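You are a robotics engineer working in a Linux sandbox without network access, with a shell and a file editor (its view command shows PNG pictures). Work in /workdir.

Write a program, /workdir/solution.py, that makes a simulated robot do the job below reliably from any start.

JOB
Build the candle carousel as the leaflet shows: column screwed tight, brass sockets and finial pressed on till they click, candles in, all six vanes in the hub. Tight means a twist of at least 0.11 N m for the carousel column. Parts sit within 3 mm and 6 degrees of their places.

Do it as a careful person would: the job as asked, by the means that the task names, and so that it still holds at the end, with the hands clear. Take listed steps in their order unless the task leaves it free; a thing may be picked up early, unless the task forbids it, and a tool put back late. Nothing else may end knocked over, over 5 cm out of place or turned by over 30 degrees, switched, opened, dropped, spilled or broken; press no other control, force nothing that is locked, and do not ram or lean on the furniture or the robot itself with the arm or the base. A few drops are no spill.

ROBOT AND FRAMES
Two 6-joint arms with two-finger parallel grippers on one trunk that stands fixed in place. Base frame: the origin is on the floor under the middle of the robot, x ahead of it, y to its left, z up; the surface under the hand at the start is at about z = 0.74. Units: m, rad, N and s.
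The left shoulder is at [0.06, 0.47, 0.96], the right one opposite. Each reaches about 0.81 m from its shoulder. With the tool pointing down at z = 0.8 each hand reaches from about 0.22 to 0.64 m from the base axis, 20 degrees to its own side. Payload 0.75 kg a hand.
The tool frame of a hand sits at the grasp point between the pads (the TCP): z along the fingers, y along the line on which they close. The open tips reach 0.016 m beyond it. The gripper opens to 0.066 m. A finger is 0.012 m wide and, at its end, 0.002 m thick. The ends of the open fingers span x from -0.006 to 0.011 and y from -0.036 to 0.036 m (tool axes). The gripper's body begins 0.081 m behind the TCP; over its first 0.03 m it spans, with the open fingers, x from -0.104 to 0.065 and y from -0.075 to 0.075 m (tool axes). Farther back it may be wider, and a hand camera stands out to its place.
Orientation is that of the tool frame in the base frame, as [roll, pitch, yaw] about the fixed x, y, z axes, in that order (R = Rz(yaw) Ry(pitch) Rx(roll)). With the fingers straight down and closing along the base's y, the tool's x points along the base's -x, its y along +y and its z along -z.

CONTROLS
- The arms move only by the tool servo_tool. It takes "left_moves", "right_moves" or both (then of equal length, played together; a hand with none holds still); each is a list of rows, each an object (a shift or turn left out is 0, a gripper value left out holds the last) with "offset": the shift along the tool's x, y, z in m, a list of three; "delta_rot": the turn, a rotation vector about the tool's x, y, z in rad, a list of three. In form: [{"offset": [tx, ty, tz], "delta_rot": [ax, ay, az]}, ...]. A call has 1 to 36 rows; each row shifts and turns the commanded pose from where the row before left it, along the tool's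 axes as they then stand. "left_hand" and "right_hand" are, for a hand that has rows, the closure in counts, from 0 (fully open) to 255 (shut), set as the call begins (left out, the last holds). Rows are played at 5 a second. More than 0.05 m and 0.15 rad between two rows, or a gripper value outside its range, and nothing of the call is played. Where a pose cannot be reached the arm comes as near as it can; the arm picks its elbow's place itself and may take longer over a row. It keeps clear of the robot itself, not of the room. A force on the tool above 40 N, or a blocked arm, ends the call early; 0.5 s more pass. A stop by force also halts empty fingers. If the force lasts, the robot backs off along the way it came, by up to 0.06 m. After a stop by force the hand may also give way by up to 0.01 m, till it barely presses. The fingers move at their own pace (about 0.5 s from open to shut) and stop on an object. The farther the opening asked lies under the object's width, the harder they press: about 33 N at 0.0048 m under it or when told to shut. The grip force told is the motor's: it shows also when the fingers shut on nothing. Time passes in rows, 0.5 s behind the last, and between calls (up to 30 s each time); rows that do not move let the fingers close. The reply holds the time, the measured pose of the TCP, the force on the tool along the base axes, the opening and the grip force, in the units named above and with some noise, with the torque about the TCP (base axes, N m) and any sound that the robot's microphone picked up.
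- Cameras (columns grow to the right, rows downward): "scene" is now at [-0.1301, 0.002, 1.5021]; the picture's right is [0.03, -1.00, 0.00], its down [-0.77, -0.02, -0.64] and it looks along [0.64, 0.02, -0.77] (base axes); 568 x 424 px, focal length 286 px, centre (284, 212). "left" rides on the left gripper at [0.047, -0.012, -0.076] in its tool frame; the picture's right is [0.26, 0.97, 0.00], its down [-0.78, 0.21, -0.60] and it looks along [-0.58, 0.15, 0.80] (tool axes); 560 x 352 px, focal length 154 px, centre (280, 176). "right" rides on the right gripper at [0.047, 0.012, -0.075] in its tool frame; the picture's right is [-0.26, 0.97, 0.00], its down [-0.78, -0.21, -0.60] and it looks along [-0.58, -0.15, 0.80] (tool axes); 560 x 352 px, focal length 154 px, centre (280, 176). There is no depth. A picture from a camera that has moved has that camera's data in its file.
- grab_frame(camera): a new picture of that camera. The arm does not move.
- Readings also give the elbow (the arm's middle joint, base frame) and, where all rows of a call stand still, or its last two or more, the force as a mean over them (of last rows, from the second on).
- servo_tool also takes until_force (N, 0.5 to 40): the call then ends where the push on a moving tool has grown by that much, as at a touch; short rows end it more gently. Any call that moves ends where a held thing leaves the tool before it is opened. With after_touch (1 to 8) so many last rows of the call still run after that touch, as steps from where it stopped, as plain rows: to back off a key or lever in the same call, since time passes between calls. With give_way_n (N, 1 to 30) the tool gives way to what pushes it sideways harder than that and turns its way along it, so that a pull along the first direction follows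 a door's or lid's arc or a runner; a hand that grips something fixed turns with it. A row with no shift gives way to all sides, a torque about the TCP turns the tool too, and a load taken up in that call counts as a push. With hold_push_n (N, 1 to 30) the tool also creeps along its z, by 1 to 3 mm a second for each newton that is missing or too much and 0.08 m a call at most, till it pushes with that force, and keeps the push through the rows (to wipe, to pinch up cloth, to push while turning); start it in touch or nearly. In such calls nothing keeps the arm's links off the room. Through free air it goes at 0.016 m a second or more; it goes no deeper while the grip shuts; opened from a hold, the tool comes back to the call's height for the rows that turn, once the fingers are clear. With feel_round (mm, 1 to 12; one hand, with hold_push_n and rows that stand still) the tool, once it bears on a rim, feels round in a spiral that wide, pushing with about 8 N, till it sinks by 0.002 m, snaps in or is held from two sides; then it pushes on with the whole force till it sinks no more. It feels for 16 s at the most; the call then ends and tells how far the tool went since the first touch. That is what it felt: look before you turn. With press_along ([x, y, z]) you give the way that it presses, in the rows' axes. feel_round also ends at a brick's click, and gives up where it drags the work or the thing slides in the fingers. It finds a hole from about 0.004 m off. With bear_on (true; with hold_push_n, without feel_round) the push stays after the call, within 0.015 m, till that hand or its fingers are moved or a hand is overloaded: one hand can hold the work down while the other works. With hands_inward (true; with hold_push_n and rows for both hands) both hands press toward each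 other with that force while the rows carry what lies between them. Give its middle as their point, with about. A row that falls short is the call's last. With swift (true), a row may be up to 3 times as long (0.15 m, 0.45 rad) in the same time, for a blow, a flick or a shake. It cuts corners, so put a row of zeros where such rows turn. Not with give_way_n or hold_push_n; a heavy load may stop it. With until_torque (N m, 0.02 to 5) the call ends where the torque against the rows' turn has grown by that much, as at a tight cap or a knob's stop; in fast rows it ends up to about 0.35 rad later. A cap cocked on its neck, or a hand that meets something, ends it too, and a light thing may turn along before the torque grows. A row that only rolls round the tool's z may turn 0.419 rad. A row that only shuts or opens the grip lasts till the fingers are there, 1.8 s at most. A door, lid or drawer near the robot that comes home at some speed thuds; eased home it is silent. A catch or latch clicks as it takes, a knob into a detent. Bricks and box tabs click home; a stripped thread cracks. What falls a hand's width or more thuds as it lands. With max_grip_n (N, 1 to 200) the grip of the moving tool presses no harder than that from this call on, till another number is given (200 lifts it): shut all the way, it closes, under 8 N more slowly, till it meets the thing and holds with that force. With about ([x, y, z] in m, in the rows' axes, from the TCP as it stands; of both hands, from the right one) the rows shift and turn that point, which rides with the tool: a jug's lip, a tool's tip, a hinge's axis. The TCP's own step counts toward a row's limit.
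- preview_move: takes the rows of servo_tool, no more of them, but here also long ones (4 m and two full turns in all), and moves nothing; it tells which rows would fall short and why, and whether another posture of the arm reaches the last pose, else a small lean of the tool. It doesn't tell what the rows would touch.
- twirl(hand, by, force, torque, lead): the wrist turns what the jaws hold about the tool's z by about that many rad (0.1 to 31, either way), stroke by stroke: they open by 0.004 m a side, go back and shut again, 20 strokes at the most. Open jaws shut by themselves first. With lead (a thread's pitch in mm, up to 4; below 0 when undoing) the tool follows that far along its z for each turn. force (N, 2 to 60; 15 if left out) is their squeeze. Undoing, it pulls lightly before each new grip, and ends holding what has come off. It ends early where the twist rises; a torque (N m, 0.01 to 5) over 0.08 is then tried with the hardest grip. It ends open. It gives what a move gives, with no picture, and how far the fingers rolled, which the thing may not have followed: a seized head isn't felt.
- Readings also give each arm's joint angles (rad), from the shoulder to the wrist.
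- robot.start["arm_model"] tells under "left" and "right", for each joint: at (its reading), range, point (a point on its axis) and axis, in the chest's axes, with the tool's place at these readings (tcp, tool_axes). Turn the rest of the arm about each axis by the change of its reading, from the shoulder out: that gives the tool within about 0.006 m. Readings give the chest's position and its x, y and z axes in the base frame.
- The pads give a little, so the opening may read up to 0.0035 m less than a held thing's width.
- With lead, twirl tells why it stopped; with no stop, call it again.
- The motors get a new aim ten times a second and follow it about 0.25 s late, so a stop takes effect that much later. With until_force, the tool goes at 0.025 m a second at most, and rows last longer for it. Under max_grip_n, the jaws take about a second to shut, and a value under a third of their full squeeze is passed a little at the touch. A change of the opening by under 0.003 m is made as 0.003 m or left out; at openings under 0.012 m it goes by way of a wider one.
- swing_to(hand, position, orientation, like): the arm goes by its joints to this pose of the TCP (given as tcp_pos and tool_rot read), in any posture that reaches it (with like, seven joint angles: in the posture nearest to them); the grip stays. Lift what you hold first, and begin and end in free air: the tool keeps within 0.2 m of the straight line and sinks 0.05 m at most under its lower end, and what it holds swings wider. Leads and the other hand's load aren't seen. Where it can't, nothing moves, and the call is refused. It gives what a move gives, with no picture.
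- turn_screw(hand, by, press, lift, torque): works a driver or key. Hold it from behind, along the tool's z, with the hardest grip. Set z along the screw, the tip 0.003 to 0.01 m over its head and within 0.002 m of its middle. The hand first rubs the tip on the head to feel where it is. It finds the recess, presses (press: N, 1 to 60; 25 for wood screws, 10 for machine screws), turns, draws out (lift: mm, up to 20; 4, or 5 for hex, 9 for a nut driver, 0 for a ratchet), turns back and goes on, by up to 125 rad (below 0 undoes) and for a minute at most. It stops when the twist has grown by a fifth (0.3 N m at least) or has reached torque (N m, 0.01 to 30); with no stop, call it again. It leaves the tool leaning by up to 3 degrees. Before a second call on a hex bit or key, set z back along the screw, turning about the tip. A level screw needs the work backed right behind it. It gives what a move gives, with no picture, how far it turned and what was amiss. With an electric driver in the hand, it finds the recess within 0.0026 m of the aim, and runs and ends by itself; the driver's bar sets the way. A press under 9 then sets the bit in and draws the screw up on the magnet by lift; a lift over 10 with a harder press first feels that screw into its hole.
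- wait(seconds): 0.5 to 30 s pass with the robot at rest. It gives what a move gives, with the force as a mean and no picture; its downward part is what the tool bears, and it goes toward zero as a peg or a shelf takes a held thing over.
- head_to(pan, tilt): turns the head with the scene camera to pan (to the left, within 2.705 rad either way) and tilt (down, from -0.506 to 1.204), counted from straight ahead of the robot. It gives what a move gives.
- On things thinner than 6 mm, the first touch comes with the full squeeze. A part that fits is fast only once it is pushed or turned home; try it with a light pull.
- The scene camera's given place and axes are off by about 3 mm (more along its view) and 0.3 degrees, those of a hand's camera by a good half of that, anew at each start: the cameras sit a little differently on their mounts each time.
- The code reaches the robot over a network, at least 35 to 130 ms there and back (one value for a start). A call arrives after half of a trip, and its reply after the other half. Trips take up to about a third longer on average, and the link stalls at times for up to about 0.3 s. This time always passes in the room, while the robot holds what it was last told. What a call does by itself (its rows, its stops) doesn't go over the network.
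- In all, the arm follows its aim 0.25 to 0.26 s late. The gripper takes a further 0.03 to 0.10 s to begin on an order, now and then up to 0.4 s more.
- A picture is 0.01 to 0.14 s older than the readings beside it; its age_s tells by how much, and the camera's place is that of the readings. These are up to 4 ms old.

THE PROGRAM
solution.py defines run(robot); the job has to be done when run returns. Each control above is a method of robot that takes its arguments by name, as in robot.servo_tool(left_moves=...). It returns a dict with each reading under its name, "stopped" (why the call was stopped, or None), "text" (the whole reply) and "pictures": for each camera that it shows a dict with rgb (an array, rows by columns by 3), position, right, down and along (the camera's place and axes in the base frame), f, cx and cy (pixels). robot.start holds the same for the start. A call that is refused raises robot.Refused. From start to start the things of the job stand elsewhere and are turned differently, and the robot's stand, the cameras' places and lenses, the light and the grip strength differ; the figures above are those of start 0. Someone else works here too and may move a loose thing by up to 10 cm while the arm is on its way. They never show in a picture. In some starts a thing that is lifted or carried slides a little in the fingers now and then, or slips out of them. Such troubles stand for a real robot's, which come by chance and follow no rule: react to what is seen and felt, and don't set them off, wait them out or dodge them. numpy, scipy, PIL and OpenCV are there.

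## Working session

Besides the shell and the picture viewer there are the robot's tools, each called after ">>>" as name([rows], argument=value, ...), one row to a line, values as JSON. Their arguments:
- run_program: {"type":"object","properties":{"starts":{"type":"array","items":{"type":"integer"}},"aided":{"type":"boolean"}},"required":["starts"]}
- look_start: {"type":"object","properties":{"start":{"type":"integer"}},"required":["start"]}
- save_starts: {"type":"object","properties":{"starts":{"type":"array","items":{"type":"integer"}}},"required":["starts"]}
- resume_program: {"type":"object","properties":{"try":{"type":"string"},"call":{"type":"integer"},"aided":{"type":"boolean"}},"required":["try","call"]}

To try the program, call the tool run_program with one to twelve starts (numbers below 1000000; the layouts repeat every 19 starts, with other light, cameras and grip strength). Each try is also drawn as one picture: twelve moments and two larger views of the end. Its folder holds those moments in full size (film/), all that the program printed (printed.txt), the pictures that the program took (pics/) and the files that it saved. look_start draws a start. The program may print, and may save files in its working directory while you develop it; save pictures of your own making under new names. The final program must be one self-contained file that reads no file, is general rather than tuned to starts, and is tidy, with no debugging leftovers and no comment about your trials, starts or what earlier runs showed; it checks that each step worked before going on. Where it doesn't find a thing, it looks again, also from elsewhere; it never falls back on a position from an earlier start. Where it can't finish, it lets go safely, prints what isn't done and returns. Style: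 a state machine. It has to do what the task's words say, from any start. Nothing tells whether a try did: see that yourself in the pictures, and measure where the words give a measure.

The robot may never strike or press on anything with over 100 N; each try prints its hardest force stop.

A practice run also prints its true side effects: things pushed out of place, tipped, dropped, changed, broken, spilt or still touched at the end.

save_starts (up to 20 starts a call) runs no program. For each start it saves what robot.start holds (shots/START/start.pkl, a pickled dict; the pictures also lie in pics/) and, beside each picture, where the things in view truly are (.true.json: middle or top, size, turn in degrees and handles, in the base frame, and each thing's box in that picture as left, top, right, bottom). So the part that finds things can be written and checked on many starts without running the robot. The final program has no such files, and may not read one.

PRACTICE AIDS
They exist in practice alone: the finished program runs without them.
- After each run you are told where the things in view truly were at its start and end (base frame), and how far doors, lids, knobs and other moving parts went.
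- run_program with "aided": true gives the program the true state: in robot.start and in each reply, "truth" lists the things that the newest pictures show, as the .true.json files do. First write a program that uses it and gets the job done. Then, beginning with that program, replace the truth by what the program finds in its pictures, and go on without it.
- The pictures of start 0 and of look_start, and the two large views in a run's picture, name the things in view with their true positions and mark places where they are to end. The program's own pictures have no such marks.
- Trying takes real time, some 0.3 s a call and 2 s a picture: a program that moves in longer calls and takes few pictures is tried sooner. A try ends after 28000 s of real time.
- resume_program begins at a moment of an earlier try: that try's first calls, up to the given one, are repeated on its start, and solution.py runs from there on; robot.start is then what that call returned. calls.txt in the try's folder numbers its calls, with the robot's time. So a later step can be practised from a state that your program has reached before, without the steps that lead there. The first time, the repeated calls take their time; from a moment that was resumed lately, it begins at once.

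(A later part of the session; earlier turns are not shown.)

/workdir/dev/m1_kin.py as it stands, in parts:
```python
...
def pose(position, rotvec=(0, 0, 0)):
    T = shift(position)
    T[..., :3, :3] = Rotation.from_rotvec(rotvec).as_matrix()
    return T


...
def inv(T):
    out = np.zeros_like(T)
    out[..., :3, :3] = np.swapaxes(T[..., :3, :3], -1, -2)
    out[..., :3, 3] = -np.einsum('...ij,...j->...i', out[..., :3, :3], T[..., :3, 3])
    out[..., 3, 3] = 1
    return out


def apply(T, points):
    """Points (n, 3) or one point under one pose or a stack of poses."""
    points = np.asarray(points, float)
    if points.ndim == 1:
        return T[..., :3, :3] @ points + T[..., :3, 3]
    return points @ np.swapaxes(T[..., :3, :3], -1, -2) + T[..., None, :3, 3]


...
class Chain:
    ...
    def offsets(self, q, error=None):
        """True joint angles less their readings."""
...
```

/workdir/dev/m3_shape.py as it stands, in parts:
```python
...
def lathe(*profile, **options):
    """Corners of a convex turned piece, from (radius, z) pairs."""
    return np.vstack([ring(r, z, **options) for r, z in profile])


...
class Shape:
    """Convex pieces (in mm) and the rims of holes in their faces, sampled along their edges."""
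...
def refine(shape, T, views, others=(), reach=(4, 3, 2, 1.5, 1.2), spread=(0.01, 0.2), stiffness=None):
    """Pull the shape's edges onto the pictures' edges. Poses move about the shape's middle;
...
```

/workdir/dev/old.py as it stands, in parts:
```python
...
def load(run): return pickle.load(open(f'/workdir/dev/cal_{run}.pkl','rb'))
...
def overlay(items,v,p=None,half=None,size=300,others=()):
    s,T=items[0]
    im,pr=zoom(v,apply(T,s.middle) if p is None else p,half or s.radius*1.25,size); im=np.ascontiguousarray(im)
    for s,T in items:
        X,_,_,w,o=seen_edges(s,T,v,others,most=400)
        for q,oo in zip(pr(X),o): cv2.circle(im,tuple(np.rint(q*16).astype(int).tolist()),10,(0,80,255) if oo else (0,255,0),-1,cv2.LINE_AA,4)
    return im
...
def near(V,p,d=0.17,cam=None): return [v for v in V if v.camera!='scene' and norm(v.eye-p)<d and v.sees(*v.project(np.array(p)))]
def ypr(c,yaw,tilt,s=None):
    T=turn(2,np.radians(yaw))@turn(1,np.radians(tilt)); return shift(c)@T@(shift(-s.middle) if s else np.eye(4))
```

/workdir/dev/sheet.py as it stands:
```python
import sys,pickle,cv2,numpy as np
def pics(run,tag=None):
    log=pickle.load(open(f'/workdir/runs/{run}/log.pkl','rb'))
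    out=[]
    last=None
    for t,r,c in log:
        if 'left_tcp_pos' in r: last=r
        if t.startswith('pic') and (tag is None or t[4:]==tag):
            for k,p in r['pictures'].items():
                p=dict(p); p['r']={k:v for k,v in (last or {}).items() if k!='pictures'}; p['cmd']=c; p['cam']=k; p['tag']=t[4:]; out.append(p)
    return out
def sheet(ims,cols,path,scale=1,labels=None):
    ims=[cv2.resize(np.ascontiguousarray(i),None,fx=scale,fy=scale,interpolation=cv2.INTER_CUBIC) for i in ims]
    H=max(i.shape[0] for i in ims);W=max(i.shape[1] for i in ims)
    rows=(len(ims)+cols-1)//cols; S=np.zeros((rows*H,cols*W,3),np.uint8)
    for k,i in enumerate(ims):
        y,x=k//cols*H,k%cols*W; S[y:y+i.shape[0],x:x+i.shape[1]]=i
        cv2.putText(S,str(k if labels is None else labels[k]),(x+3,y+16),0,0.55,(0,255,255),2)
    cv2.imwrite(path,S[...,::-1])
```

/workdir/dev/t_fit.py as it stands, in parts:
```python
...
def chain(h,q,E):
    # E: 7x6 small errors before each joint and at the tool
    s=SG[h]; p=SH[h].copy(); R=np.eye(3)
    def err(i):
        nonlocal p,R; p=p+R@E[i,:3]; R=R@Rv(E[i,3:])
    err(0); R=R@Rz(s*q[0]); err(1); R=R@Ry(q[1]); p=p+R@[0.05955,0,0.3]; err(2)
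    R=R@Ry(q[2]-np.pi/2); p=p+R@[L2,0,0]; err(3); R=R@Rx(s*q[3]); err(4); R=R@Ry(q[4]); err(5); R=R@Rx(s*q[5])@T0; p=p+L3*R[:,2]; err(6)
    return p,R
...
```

```bash
cd /workdir; cat runs/009_start9/printed.txt | cut -c1-260; head -20 runs/009_start9/calls.txt
```

```text
swing    t 1.9 pos [ 0.4497 -0.103   0.8564] err [-0.3 -3.  -3.6] [-0.6  0.7 -0.4] dq [  4.  -7.   3.   2. -13.  -4.] F [-0.5, -0.5, 0.9] []
line     t 3.1 pos [ 0.4494 -0.1027  0.8556] err [-0.6 -2.7 -4.4] [-0.7  0.8 -0.4] dq [  4.  -9.   3.   2. -13.  -4.] F [-0.7, -0.72, 1.63] []
swing    t 3.9 pos [ 0.4494 -0.1027  0.8556] err [-0.6 -2.7 -4.4] [-0.7  0.8 -0.4] dq [  4.  -9.   3.   2. -13.  -4.] F [-0.2, -1.7, 2.1] []
swing    t 4.9 pos [ 0.4455 -0.1063  0.8618] err [ -4.5  -6.3 -28.2] [-2.3  2.4 -0.3] dq [  4. -46. -10.   1.  -2.  -2.] F [-1.1, -0.1, -2.7] []
line     t 6.1 pos [ 0.4454 -0.1064  0.862 ] err [ -4.6  -6.4 -28. ] [-2.3  2.4 -0.3] dq [  4. -46. -10.   1.  -4.  -2.] F [-0.55, -0.43, -3.36] []
swing    t 7.0 pos [ 0.4504 -0.1016  0.8574] err [ 0.4 -1.6 -2.6] [-0.5  0.6 -0.2] dq [  4.  -9.   7.   0. -14.  -1.] F [-0.3, 0.7, 2.6] []
line     t 8.3 pos [ 0.4505 -0.1015  0.8571] err [ 0.5 -1.5 -2.9] [-0.5  0.6 -0.2] dq [  4.  -9.   7.   0. -13.  -1.] F [1.32, 0.8, 2.31] []
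swing    t 9.1 pos [ 0.4507 -0.1026  0.8521] err [-4.3 -2.6 -7.9] [-0.8  0.9  0. ] dq [-3. -9. -9.  1. -5. -2.] F [-5.1, -4.6, 0.7] []
swing    t 10.0 pos [ 0.4522 -0.0993  0.8524] err [-2.8 -4.3 -7.6] [-0.8  0.9 -0.1] dq [ 2. -9. -8. -2. -5.  4.] F [-5.4, -5.1, -0.1] []
every row is in reach
right hand would fall short: row 1 (row 1: joint 2 at its end (1 is at the shoulder); short by 0.281 m and 0.0 rad; no clear posture reaches the last pose from here)
line     t 12.7 pos [ 0.4756 -0.1134  0.8461] err [-2.6  0.4 -6.4] [-0.5  0.6  0.2] dq [ -2. -12.   2.  -4.  -2.   5.] F [2.0, 1.6, 1.5] []
line     t 14.6 pos [ 0.4763 -0.1152  0.7985] err [-1.9 -1.4 -4. ] [-0.4  0.5  0.1] dq [-1. -7. -2. -5. -2.  7.] F [1.24, 1.02, 2.6] []
fix      t 15.8 pos [ 0.4767 -0.1155  0.7986] err [-1.5 -1.7 -3.9] [-0.5  0.3  0.1] dq [ -1. -12.  -5.  -2.  -4.   8.] F [-2.53, -1.81, 1.56] []
fix      t 17.1 pos [ 0.4775 -0.1145  0.7998] err [-0.7 -0.7 -2.7] [-0.1  0.4 -0.4] dq [ -1. -16.  -4.  -5.  -7.   3.] F [-3.96, -3.6, 1.25] []
fix      t 18.3 pos [ 0.4779 -0.1137  0.8004] err [-0.3  0.1 -2.1] [-0.1  0.2  0. ] dq [ -1. -21.  -4.  -8.  -7.   8.] F [-1.42, -1.0, 0.34] []
fix      t 19.5 pos [ 0.4781 -0.1139  0.8005] err [-0.1 -0.1 -2. ] [-0.3  0.1  0.1] dq [ -1. -26.  -1.  -7.  -8.  10.] F [-1.33, -1.62, -0.02] []
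fix      t 20.8 pos [ 0.4779 -0.1135  0.8005] err [-0.3  0.3 -2. ] [-0.   0.3  0.1] dq [  0. -31.   2. -14.  -9.  17.] F [0.2, 1.05, -0.43] []
line     t 25.0 pos [ 0.4709 -0.0916  0.8546] err [ -5.5  -5.4 -28. ] [-2.   2.4 -0.5] dq [  0. -43. -11.   5.   2. -11.] F [-0.6, -0.9, -2.7] []
line     t 26.9 pos [ 0.476  -0.0879  0.8296] err [-0.4 -1.7 -3. ] [-0.4  0.3 -0.2] dq [ -1.  -7.   3.  10.  -5. -11.] F [1.34, 0.88, 1.64] []
fix      t 28.1 pos [ 0.4746 -0.0856  0.8294] err [-1.8  0.6 -3.2] [-0.   0.5  0.4] dq [  0. -11.   2.  -5.  -8.   7.] F [0.08, 0.42, 1.29] []
fix      t 29.3 pos [ 0.4767 -0.0868  0.8293] err [ 0.3 -0.6 -3.3] [-0.2 -0.  -0. ] dq [  0. -17.   1.  -1.  -3.   6.] F [2.11, 1.71, 0.79] []
fix      t 30.6 pos [ 0.4762 -0.0872  0.829 ] err [-0.2 -1.  -3.6] [-0.3  0.1 -0.2] dq [  1. -24.   1.   4.  -1.  -1.] F [1.55, 1.42, -0.71] []
fix      t 31.8 pos [ 0.4748 -0.0874  0.8288] err [-1.6 -1.2 -3.8] [-0.3  0.7 -0.2] dq [  1. -30.   0.   7.  -5.  -9.] F [0.38, -0.1, -0.93] []
fix      t 33.1 pos [ 0.4749 -0.0866  0.8288] err [-1.5 -0.4 -3.8] [-0.2  0.4  0.2] dq [  1. -35.  -0.   0. -10.  -1.] F [0.01, 0.38, -1.36] []
line     t 36.1 pos [ 0.4861 -0.1299  0.8683] err [ -5.3  -1.9 -25.5] [-1.8  2.2  0.3] dq [ -3. -43.  -5.  -3.  -1.   6.] F [1.4, 2.0, -2.7] []
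line     t 38.0 pos [ 0.4895 -0.1274  0.8404] err [-1.9  0.6 -3.4] [-0.3  0.6  0.1] dq [-3. -7.  3. -3. -9.  1.] F [0.88, 0.89, 2.09] []
fix      t 39.2 pos [ 0.4907 -0.1287  0.8403] err [-0.7 -0.7 -3.5] [-0.3  0.4 -0. ] dq [ -2. -13.   5.  -7. -11.   6.] F [0.86, 1.17, 1.17] []
fix      t 40.5 pos [ 0.4903 -0.1288  0.839 ] err [-1.1 -0.8 -4.8] [-0.1  0.2  0.1] dq [ -2. -20.  -2.  -8.   0.   6.] F [2.54, 2.11, 0.57] []
fix      t 41.7 pos [ 0.4891 -0.1301  0.838 ] err [-2.3 -2.1 -5.8] [-0.5  0.7  0.1] dq [ -2. -26.  -9.  -7.  -0.   9.] F [-1.46, -0.83, -1.21] []
fix      t 42.9 pos [ 0.4906 -0.1299  0.8397] err [-0.8 -1.9 -4.1] [-0.6  0.3  0.3] dq [  1. -32. -11.  -9.  -4.  15.] F [-1.06, -0.83, -1.35] []
fix      t 44.2 pos [ 0.4919 -0.1291  0.841 ] err [ 0.5 -1.1 -2.8] [-0.2  0.2 -0.3] dq [  1. -38. -10.  -1.  -6.   6.] F [-0.79, -1.11, -2.29] []
line     t 45.4 pos [ 0.4561 -0.1087  0.8444] err [-1.9 -4.1 -7.3] [-0.8  0.6  0.2] dq [  4.  -8. -10.  -3.   3.  10.] F [-5.0, -4.0, 0.3] []
line     t 47.3 pos [ 0.457  -0.1052  0.7989] err [-1.  -0.6 -2.8] [-0.2  0.6  0.3] dq [  3.  -6.   4. -15.  -6.  18.] F [1.45, 1.0, 2.07] []
fix      t 48.5 pos [ 0.4575 -0.1067  0.7981] err [-0.5 -2.1 -3.6] [-0.2  0.4 -0.4] dq [  5. -13.   2. -13.  -6.  15.] F [1.81, 1.36, 1.16] []
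fix      t 49.7 pos [ 0.4569 -0.106   0.798 ] err [-1.1 -1.4 -3.7] [-0.4  0.2 -0.1] dq [  3. -18.  -1. -11.  -6.  10.] F [-0.89, -1.7, 0.55] []
fix      t 51.0 pos [ 0.4566 -0.1053  0.7981] err [-1.4 -0.7 -3.6] [-0.4  0.1  0. ] dq [  2. -24.  -4.  -3.  -5.   3.] F [-0.12, -0.17, -0.04] []
fix      t 52.2 pos [ 0.4563 -0.105   0.798 ] err [-1.7 -0.4 -3.7] [-0.2  0.2 -0. ] dq [ -0. -30.  -6.   2.  -4.  -3.] F [0.0, 0.16, -0.66] []
fix      t 53.5 pos [ 0.4562 -0.1051  0.7984] err [-1.8 -0.5 -3.3] [-0.4  0.4  0.1] dq [ -2. -35.  -5.  -3.  -8.  -1.] F [-2.4, -1.91, -1.78] []
line     t 55.0 pos [ 0.4708 -0.1109  0.8805] err [ -6.1  -3.9 -29.3] [-2.2  2.2  0. ] dq [ -3. -43. -20.   8.   7.  -6.] F [-1.4, 0.2, -2.8] []
line     t 56.8 pos [ 0.4743 -0.1071  0.8558] err [-2.6 -0.1 -4. ] [-0.5  0.3  0.1] dq [-3. -5. -3.  7. -1. -5.] F [1.22, 1.49, 1.78] []
fix      t 58.1 pos [ 0.4754 -0.1082  0.8556] err [-1.5 -1.2 -4.2] [-0.2  0.7  0.1] dq [ -3. -11.  -7.   0.  -4.   0.] F [-3.98, -2.85, 0.26] []
fix      t 59.3 pos [ 0.4758 -0.1082  0.8558] err [-1.1 -1.2 -4. ] [-0.2  0.6  0.1] dq [ -1. -17.  -9.  -8.  -7.  11.] F [-3.05, -2.71, 0.62] []
fix      t 60.5 pos [ 0.477  -0.1094  0.8557] err [ 0.1 -2.4 -4.1] [-0.4  0.3 -0.5] dq [  2. -23. -11.  -5.  -6.   4.] F [-2.9, -2.82, -0.1] []
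fix      t 61.8 pos [ 0.4779 -0.1068  0.8584] err [ 1.   0.2 -1.4] [-0.1  0.  -0.2] dq [  2. -28.  -8.   2.  -6.  -5.] F [-2.95, -2.21, -1.66] []
fix      t 63.0 pos [ 0.4777 -0.1062  0.8584] err [ 0.8  0.8 -1.4] [-0.  -0.1  0.1] dq [  2. -33.  -5.   0.  -3.  -1.] F [1.52, 1.11, -0.46] []
line     t 64.7 pos [ 0.4782 -0.1103  0.8492] err [-3.1 -3.6 -8.9] [-0.3  0.9 -0.6] dq [  3.  -8. -15.  -6.   8.  -3.] F [-6.2, -4.7, -0.3] []
line     t 66.5 pos [ 0.4804 -0.1086  0.8041] err [-0.9 -1.9 -4. ] [-0.3  0.4 -0.1] dq [ 1. -7. -1.  1. -2. -1.] F [0.87, 0.83, 1.92] []
fix      t 67.8 pos [ 0.4788 -0.109   0.8037] err [-2.5 -2.3 -4.4] [-0.6  0.7 -0. ] dq [  2. -12.  -4.   1. -11.  -1.] F [-4.7, -3.65, 1.21] []
fix      t 69.0 pos [ 0.4808 -0.1066  0.8049] err [-0.5  0.1 -3.2] [-0. -0. -0.] dq [  2. -17.  -8.   3.  -0.  -4.] F [-0.22, -0.13, 0.75] []
fix      t 70.2 pos [ 0.4806 -0.1067  0.8048] err [-0.7 -0.  -3.3] [-0.1  0.1  0. ] dq [  1. -22. -11.   3.   6.  -5.] F [-0.14, -0.53, -0.73] []
fix      t 71.5 pos [ 0.4793 -0.1075  0.8044] err [-2.  -0.8 -3.7] [-0.4  0.4 -0.1] dq [ -0. -27. -11.   3.   1.  -5.] F [-2.73, -2.28, -1.16] []
fix      t 72.7 pos [ 0.4806 -0.1061  0.8068] err [-0.7  0.6 -1.3] [-0.3  0.3  0.4] dq [ -2. -32.  -6.   3.  -8.   1.] F [-2.19, -1.61, -1.04] []
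swing    t 74.1 pos [ 0.4166 -0.1048  0.8362] err [ -3.4  -4.8 -13.8] [-0.9  1.   0.1] dq [  1. -18. -19.   0.   9.   6.] F [-3.5, -3.6, -1.0] []
line     t 76.0 pos [ 0.4192 -0.1018  0.7876] err [-0.8 -1.8 -2.4] [-0.3  0.4  0.1] dq [ 1. -4.  0. -2. -5.  4.] F [1.08, 1.44, 1.75] []
press    t 77.3 pos [ 0.4194 -0.1016  0.7819] err [-0.6 -1.6 -4.1] [-0.4  0.5  0.1] dq [  1. -10.   1.  -2.  -2.   4.] F [0.9, 0.35, 1.79] []
press    t 78.5 pos [ 0.4192 -0.1016  0.7773] err [-0.8 -1.6 -4.7] [-0.4  0.5  0. ] dq [  1. -11.   3.  -2.  -3.   4.] F [-0.68, -0.68, 1.76] []
press    t 79.8 pos [ 0.4191 -0.1018  0.7739] err [-0.9 -1.8 -4.1] [-0.4  0.5  0. ] dq [  1. -10.   4.  -2.  -7.   4.] F [-0.82, -1.22, 2.87] []
press    t 81.0 pos [ 0.4192 -0.1017  0.7739] err [-0.8 -1.7 -0.1] [-0.4  0.5  0. ] dq [  1.  -3.   4.  -2. -15.   4.] F [-2.5, -3.17, 7.21] []
press    t 82.3 pos [ 0.4195 -0.1015  0.7738] err [-0.5 -1.5  3.8] [-0.4  0.5  0. ] dq [  1.   4.   5.  -2. -19.   4.] F [-5.69, -5.33, 12.99] []
press    t 83.5 pos [ 0.4198 -0.1013  0.7736] err [-0.2 -1.3  7.6] [-0.2  0.3  0. ] dq [  1.  12.   5.  -2. -26.   4.] F [-5.82, -6.05, 22.59] []
press    t 84.8 pos [ 0.4202 -0.1008  0.7735] err [ 0.2 -0.8 11.5] [-0.1  0.2 -0. ] dq [  1.  20.   6.  -2. -30.   2.] F [-8.33, -9.13, 25.3] []
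press    t 86.0 pos [ 0.4204 -0.1005  0.7735] err [ 0.4 -0.5 15.5] [-0.   0.1 -0. ] dq [  1.  27.   6.  -2. -34.   2.] F [-12.09, -11.91, 27.59] []
line     t 87.7 pos [ 0.4134 -0.1078  0.7827] err [ -6.6  -7.8 -27.3] [-2.2  2.3 -0. ] dq [  1. -52.  -7.  -2.   1.   2.] F [-0.6, -0.71, -3.02] []
line     t 89.1 pos [ 0.4182 -0.1026  0.7822] err [-1.8 -2.6 -7.8] [-0.7  0.8 -0. ] dq [  1. -18.   3.  -2.  -6.   2.] F [0.71, 0.79, 0.64] []
until    t 90.8 pos [ 0.4197 -0.1011  0.7721] err [-0.3 -1.1 47.1] [-0.3  0.4 -0.1] dq [  1.  91.  -1.  -2. -99.   2.] F [-1.0, -1.0, 2.5] ["stopped in row 5 (right hand): the force on the tool changed by as much as was asked; the commanded pose now lies on th
line     t 92.0 pos [ 0.4197 -0.1011  0.7721] err [0. 0. 0.] [0. 0. 0.] dq [-1. -1.  1. -0. -0.  2.] F [-1.26, -0.83, 1.56] []
line     t 93.7 pos [ 0.4151 -0.1059  0.7975] err [ -4.6  -4.8 -14.6] [-1.2  1.2 -0. ] dq [ -1. -23. -11.  -0.   3.   2.] F [-0.57, -0.47, -3.05] []
swing    t 94.6 pos [ 0.4196 -0.1015  0.7879] err [-0.4 -1.5 -2.1] [-0.2  0.2 -0.1] dq [ 1. -4. -2.  0.  1.  1.] F [1.1, 2.0, 1.7] []
hold     t 101.2 pos [ 0.4205 -0.1007  0.7718] err [  0.5  -0.7 -18.2] [ 0.2 -0.1 -0.4] dq [  1. -32.  -7.   2.  41.  -4.] F [-6.08, -6.0, 19.04] []
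line     t 102.5 pos [ 0.4206 -0.1006  0.7718] err [0.1 0.1 0. ] [0. 0. 0.] dq [-1. -2.  4.  3. -1.  0.] F [-8.19, -8.02, 21.04] []
line     t 104.1 pos [ 0.4139 -0.1072  0.7771] err [ -6.6  -6.5 -34.7] [-2.   1.8  0.1] dq [ -1. -62. -12.   3.  26.   0.] F [2.69, 2.66, -2.62] []
swing    t 105.0 pos [ 0.4164 -0.1049  0.7771] err [ -3.6  -4.9 -12.9] [-1.1  1.  -0.3] dq [  1. -22.  -7.   2.   2.  -4.] F [2.3, 1.6, 0.7] []
swing    t 106.7 pos [ 0.4166 -0.1033  0.8289] err [ -3.4  -3.3 -21.1] [-1.8  1.8  0.2] dq [  1. -44.   6.  -7. -10.  13.] F [3.7, 4.7, -2.3] []
line     t 108.6 pos [ 0.4182 -0.1016  0.7865] err [-1.8 -1.6 -3.5] [-0.5  0.5  0.2] dq [  1.  -7.   1. -22.  -8.  26.] F [0.49, 0.72, 1.89] []
press    t 109.8 pos [ 0.4182 -0.101   0.7827] err [-1.8 -1.  -3.3] [-0.4  0.4  0.3] dq [  1.  -6.   1. -30.  -6.  34.] F [0.69, 0.45, 1.81] []
press    t 111.1 pos [ 0.4179 -0.1013  0.7787] err [-2.1 -1.3 -3.3] [-0.5  0.5  0.3] dq [  1.  -6.   1. -30.  -8.  35.] F [-1.55, -1.24, 4.03] []
press    t 112.3 pos [ 0.4187 -0.1005  0.7787] err [-1.3 -0.5  0.7] [-0.2  0.3  0.2] dq [ -0.   3.  -0. -36.  -8.  40.] F [-3.93, -2.91, 8.7] []
press    t 113.5 pos [ 0.4193 -0.0997  0.7787] err [-0.7  0.3  4.7] [0.1 0.  0.2] dq [ -0.  11.  -1. -39. -10.  43.] F [-5.52, -5.17, 12.49] []
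press    t 114.8 pos [ 0.42   -0.0987  0.7782] err [0.  1.3 8.2] [ 0.4 -0.3  0.2] dq [ -0.  18.  -2. -47.  -9.  49.] F [-8.12, -7.4, 17.01] []
press    t 116.0 pos [ 0.4211 -0.0976  0.778 ] err [ 1.1  2.4 12. ] [ 0.8 -0.7  0.2] dq [ -0.  27.  -3. -52.  -6.  55.] F [-9.6, -8.86, 20.22] []
press    t 117.3 pos [ 0.4214 -0.0967  0.7777] err [ 1.4  3.3 15.7] [ 1.  -1.   0.4] dq [ -0.  34.  -4. -63.  -5.  69.] F [-11.59, -10.45, 23.62] []
press    t 118.5 pos [ 0.4221 -0.0956  0.7777] err [ 2.1  4.4 19.7] [ 1.3 -1.3  0.3] dq [ -0.  43.  -6. -77.  -5.  80.] F [-15.09, -13.21, 28.01] []
line     t 120.1 pos [ 0.4146 -0.1052  0.7871] err [ -5.4  -5.2 -22.9] [-1.9  1.8  0.4] dq [  1. -46.   0. -27.   0.  33.] F [1.46, 1.56, -3.33] []
line     t 121.6 pos [ 0.4184 -0.1011  0.7869] err [-1.6 -1.1 -3.1] [-0.4  0.5  0.3] dq [  1.  -5.   1. -34.  -8.  40.] F [0.3, 1.06, 2.02] []
until    t 123.3 pos [ 0.4185 -0.1021  0.7702] err [-1.5 -2.1 45.2] [-0.7  0.6  0.1] dq [   1.  126.  -23.  -70. -118.   74.] F [1.6, 2.4, 0.9] ["stopped in row 5 (right hand): the force on the tool changed by as much as was asked; the commanded pose now lies 
line     t 124.6 pos [ 0.4185 -0.1021  0.7702] err [0. 0. 0.] [0. 0. 0.] dq [ -1.  -1.   0. -25.   1.  26.] F [1.88, 2.83, 0.41] []
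line     t 126.2 pos [ 0.4148 -0.1064  0.7991] err [ -3.7  -4.3 -11.1] [-0.8  1.1 -0.3] dq [ -1. -18.  -8.  -3.   1.  -3.] F [2.75, 2.27, -3.35] []
swing    t 127.2 pos [ 0.4175 -0.1033  0.7861] err [-2.5 -3.3 -3.9] [-0.5  0.7 -0.1] dq [  1.  -4.  -6. -13.  -7.  12.] F [-1.9, -1.7, 2.3] []
hold     t 133.8 pos [ 0.4241 -0.096   0.7697] err [  4.1   4.  -20.3] [ 1.5 -1.2 -0.1] dq [ -0. -63.   7. -39.  89.  37.] F [-7.75, -7.6, 19.02] []
line     t 135.1 pos [ 0.4241 -0.0959  0.7697] err [0.  0.1 0. ] [0. 0. 0.] dq [  -1.   -2.    1.  143.    2. -143.] F [-7.23, -6.89, 21.45] []
line     t 136.7 pos [ 0.4167 -0.1042  0.7722] err [ -7.4  -8.2 -37.5] [-3.   2.8 -0.2] dq [ -0. -76.   5.  14.   0. -15.] F [3.67, 2.87, -3.45] []
swing    t 137.6 pos [ 0.4162 -0.1047  0.7717] err [ -3.8  -4.7 -18.3] [-1.4  1.6 -0.3] dq [  1. -38.   5.  -6.  -7.   3.] F [4.1, 3.3, -2.2] []
1 1.9 s swing_to
2 3.1 s servo_tool
3 3.9 s swing_to
4 4.9 s swing_to
5 6.1 s servo_tool
6 7.0 s swing_to
7 8.3 s servo_tool
8 9.1 s swing_to
9 10.0 s swing_to
10 10.2 s preview_move
11 10.3 s preview_move
12 12.7 s servo_tool
13 14.6 s servo_tool
14 15.8 s servo_tool
15 17.1 s servo_tool
16 18.3 s servo_tool
17 19.5 s servo_tool
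18 20.8 s servo_tool
19 25.0 s servo_tool
20 26.9 s servo_tool
```

```bash
cd /workdir; df -h . | tail -1; du -sh runs; ls runs/008_start12 runs/008_start12/pics | head -20; head -5 runs/008_start12/calls.txt; grep -n grab runs/008_start12/calls.txt | head -3
cd dev; python - <<'E'
from old import *
import json
rig,V=load('008_start12')
def candle(r,h1,r2,h2,h): return Shape([lathe((r,0),(r,h1),(r2,h2),count=24),lathe((0.9,h2),(0.9,h),count=8)],spacing=1.5)
par=dict(r=6.5,h1=62,r2=2,h2=72,h=79); s=candle(**par); I=[];ims=[]
rig2,V2=load('004_start15')
for VV,c in ((V,[0.461,-0.3,0.79]),(V,[0.531,-0.3,0.79]),(V2,[0.342,-0.152,0.79]),(V2,[0.412,-0.152,0.79])):
    vs=near(VV,c,0.22); f=refine(s,ypr(c,0,0,s),vs,reach=(6,4,3,2,1.5),spread=(0.005,0.01)); print(f.score,len(vs),f.T[:3,3]); I.append([f.T,vs])
    ims+=[overlay([(s,f.T)],v,size=330) for v in vs[-5:]]
sheet(ims,5,'../v/a.png')
for s in (0,9,10,13):
    print([(t['centre'],t['yaw']) for t in json.load(open(f'/workdir/shots/{s}/pics/000_scene.true.json'))['things'] if 'candle' in t['name'] and 'chime' in t['name']])
print({t['name'] for s in range(19) for c in ('left','right','scene') for t in json.load(open(f'/workdir/shots/{s}/pics/000_{c}.true.json'))['things']})
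E
```

```text
/dev/vda        252G  2.2G   79G   3% /
393M	runs
runs/008_start12:
calls.txt
film
film.png
log.pkl
pics
printed.txt
solution.py

runs/008_start12/pics:
009_right.json
009_right.png
010_scene.json
010_scene.png
012_right.json
012_right.png
013_scene.json
013_scene.png
015_right.json
015_right.png
1 3.0 s servo_tool
2 7.5 s servo_tool
3 10.3 s servo_tool
4 12.9 s servo_tool
5 19.1 s servo_tool
6:6 19.2 s grab_frame
7:7 19.4 s grab_frame
9:9 21.7 s grab_frame
0.543070635326745 3 [ 0.4604 -0.2998  0.7494]
0.5965248494670001 1 [ 0.5342 -0.3027  0.7445]
0.4856862176397568 7 [ 0.342  -0.1514  0.7491]
0.46353321504302986 6 [ 0.4125 -0.151   0.749 ]
[([0.393, -0.2, 0.79], -90.0), ([0.463, -0.2, 0.79], -90.0), ([0.533, -0.2, 0.79], -90.0), ([0.603, -0.2, 0.79], -90.0)]
[([0.343, -0.4, 0.79], -90.0), ([0.413, -0.4, 0.79], -90.0), ([0.483, -0.4, 0.79], -90.0), ([0.553, -0.4, 0.79], -90.0)]
[([0.344, -0.256, 0.79], -88.0), ([0.414, -0.254, 0.79], -88.0), ([0.484, -0.251, 0.79], -88.0), ([0.554, -0.249, 0.79], -88.0)]
[([0.396, -0.191, 0.79], -90.0), ([0.466, -0.191, 0.79], -90.0), ([0.536, -0.192, 0.79], -90.0), ([0.606, -0.192, 0.79], -90.0)]
{'carousel column', 'carousel foot', 'chime candle', 'fan hub', 'fan vane', 'candle socket'}
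```

View /workdir/v/a.png

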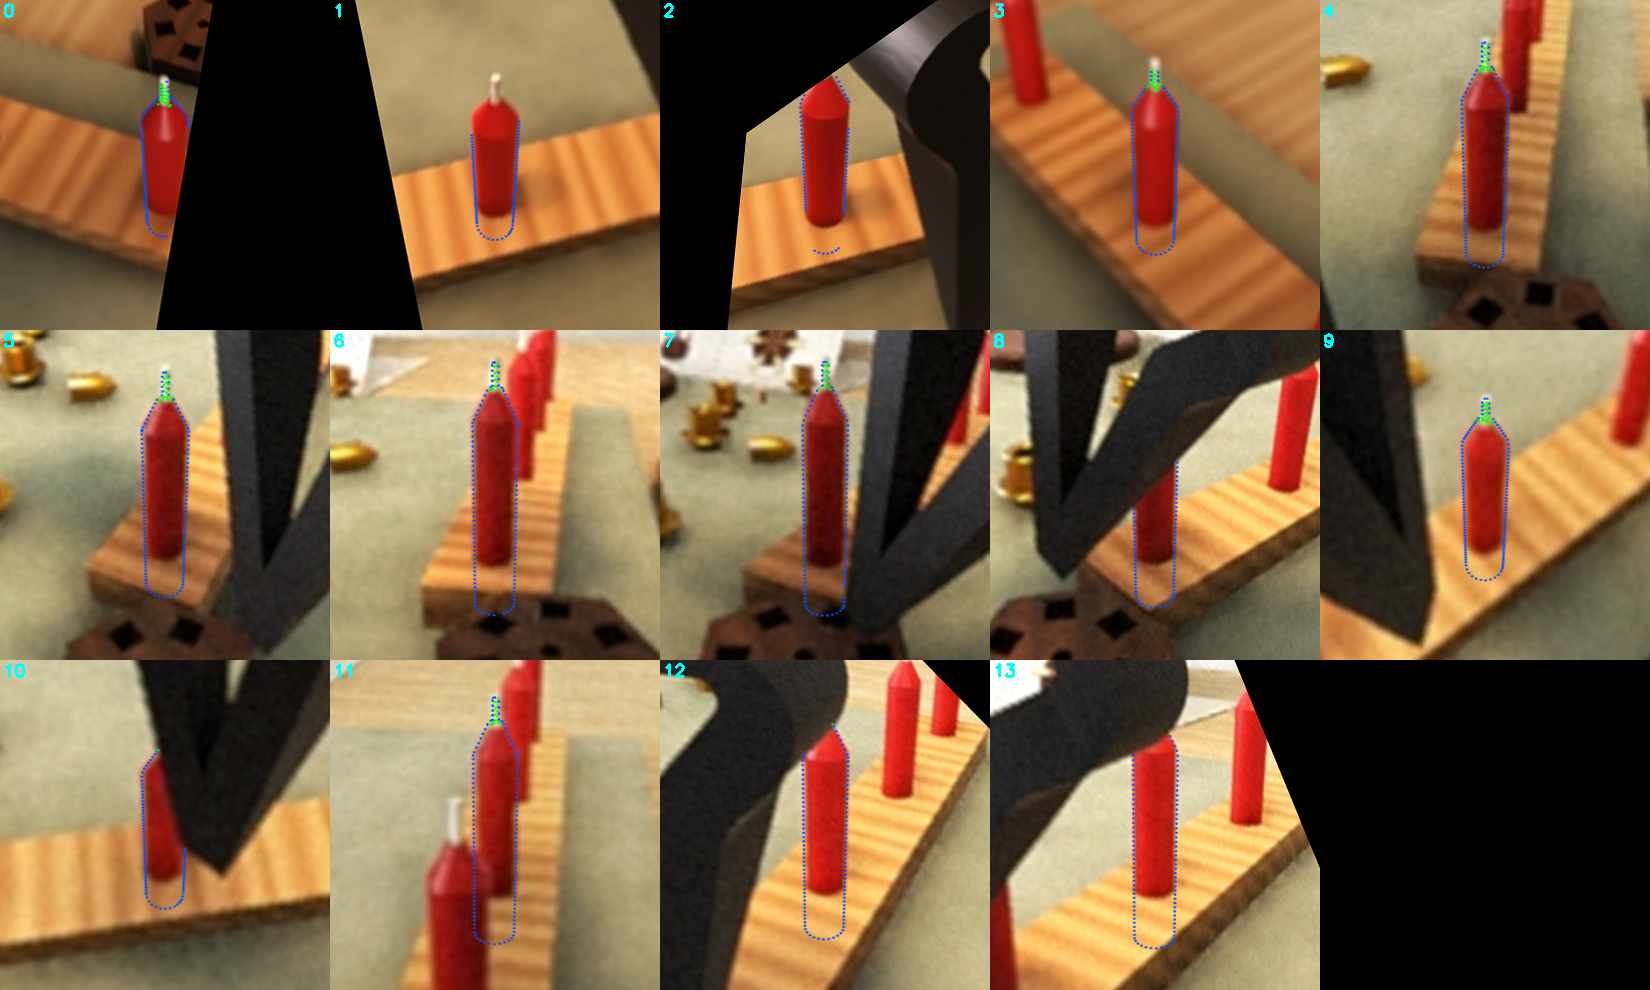

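```bash
cd /workdir/dev; grep -n "cal" -B8 e4.py | head -40; cat ../runs/008_start12/pics/009_right.json
```

```text
20-        while n<14:
21-            p=np.array([rng.uniform(0.28,foot[0]+0.05),foot[1]+rng.uniform(-0.25,0.3) if h=='left' else foot[1]+rng.uniform(-0.35,0.2),rng.uniform(0.89,1.0)])
22-            if last is not None and np.linalg.norm(p-last)>0.15: continue
23-            a0=az_to(h,p); R=tool(a0+rng.uniform(-0.6,0.6),rng.uniform(-0.1,0.7),0)@Rz(rng.uniform(-0.9,0.9))
24-            q=ik(h,p,R)
25-            if q is None or q[2]<0.4 or q[4]<0.35 or abs(q[5])>2.4: continue
26-            look=R@np.array([-0.58,0,0.8]); to=foot+[0.08,0,0.03]-p; to/=np.linalg.norm(to)
27-            if look@to<0.75: continue
28:            jgo(h,p,R); d.pic(h,'cal'); n+=1; last=p
{"position": [0.3191, -0.1831, 1.0032], "right": [-0.882, 0.4392, 0.1707], "down": [0.2441, 0.1159, 0.9628], "along": [0.4031, 0.8909, -0.2094], "f": 153.8, "cx": 280.0, "cy": 176.0, "age_s": 0.047}
```

```bash
cd /workdir/dev; cat > t_fing.py <<'E'
from old import *
rig,V=load('008_start12'); rig2,V2=load('004_start15')
def finger(prof,sign,w):
    return np.array([(x,sign*(w/2+y),z) for z,xs,ys in prof for x in xs for y in ys])
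prof=[(16,(-1,7),(0,1.5)),(-34,(-16,22),(6,28)),(-46,(-20,26),(8,35)),(-78,(-16,22),(10,32))]
ims=[]
for v,w in ((V[23],66),(V[27],35),(V[33],0),(V[34],66)):
    ch=rig.chain[v.camera]; seat=ch.seat@pose(ch.error[6:9],ch.error[9:12]); print(seat[:3,3],w,v.r[v.camera+'_gripper_width'])
    im=cv2.resize((255*(v.rgb/255.)**0.6).astype(np.uint8),None,fx=1.6,fy=1.6,interpolation=cv2.INTER_CUBIC)
    for sg in(-1,1):
        P=apply(inv(seat),finger(prof,sg,w)/1000); uv=((P[:,:2]/np.maximum(P[:,2:],0.002)*v.f+v.centre+0.5)*1.6-0.5).astype(np.int32)
        cv2.polylines(im,[cv2.convexHull(uv)],True,(0,255,0),1)
        for p in uv: cv2.circle(im,tuple(p.tolist()),2,(255,0,0),-1)
    ims.append(im)
sheet(ims,2,'../v/a.png')
E
python t_fing.py
```

```text
[ 0.0473 -0.0113 -0.0771] 66 0.0661
[ 0.0473 -0.0113 -0.0771] 35 0.035
[ 0.0473 -0.0113 -0.0771] 0 0.0
[ 0.0465  0.0118 -0.0741] 66 0.0661
```

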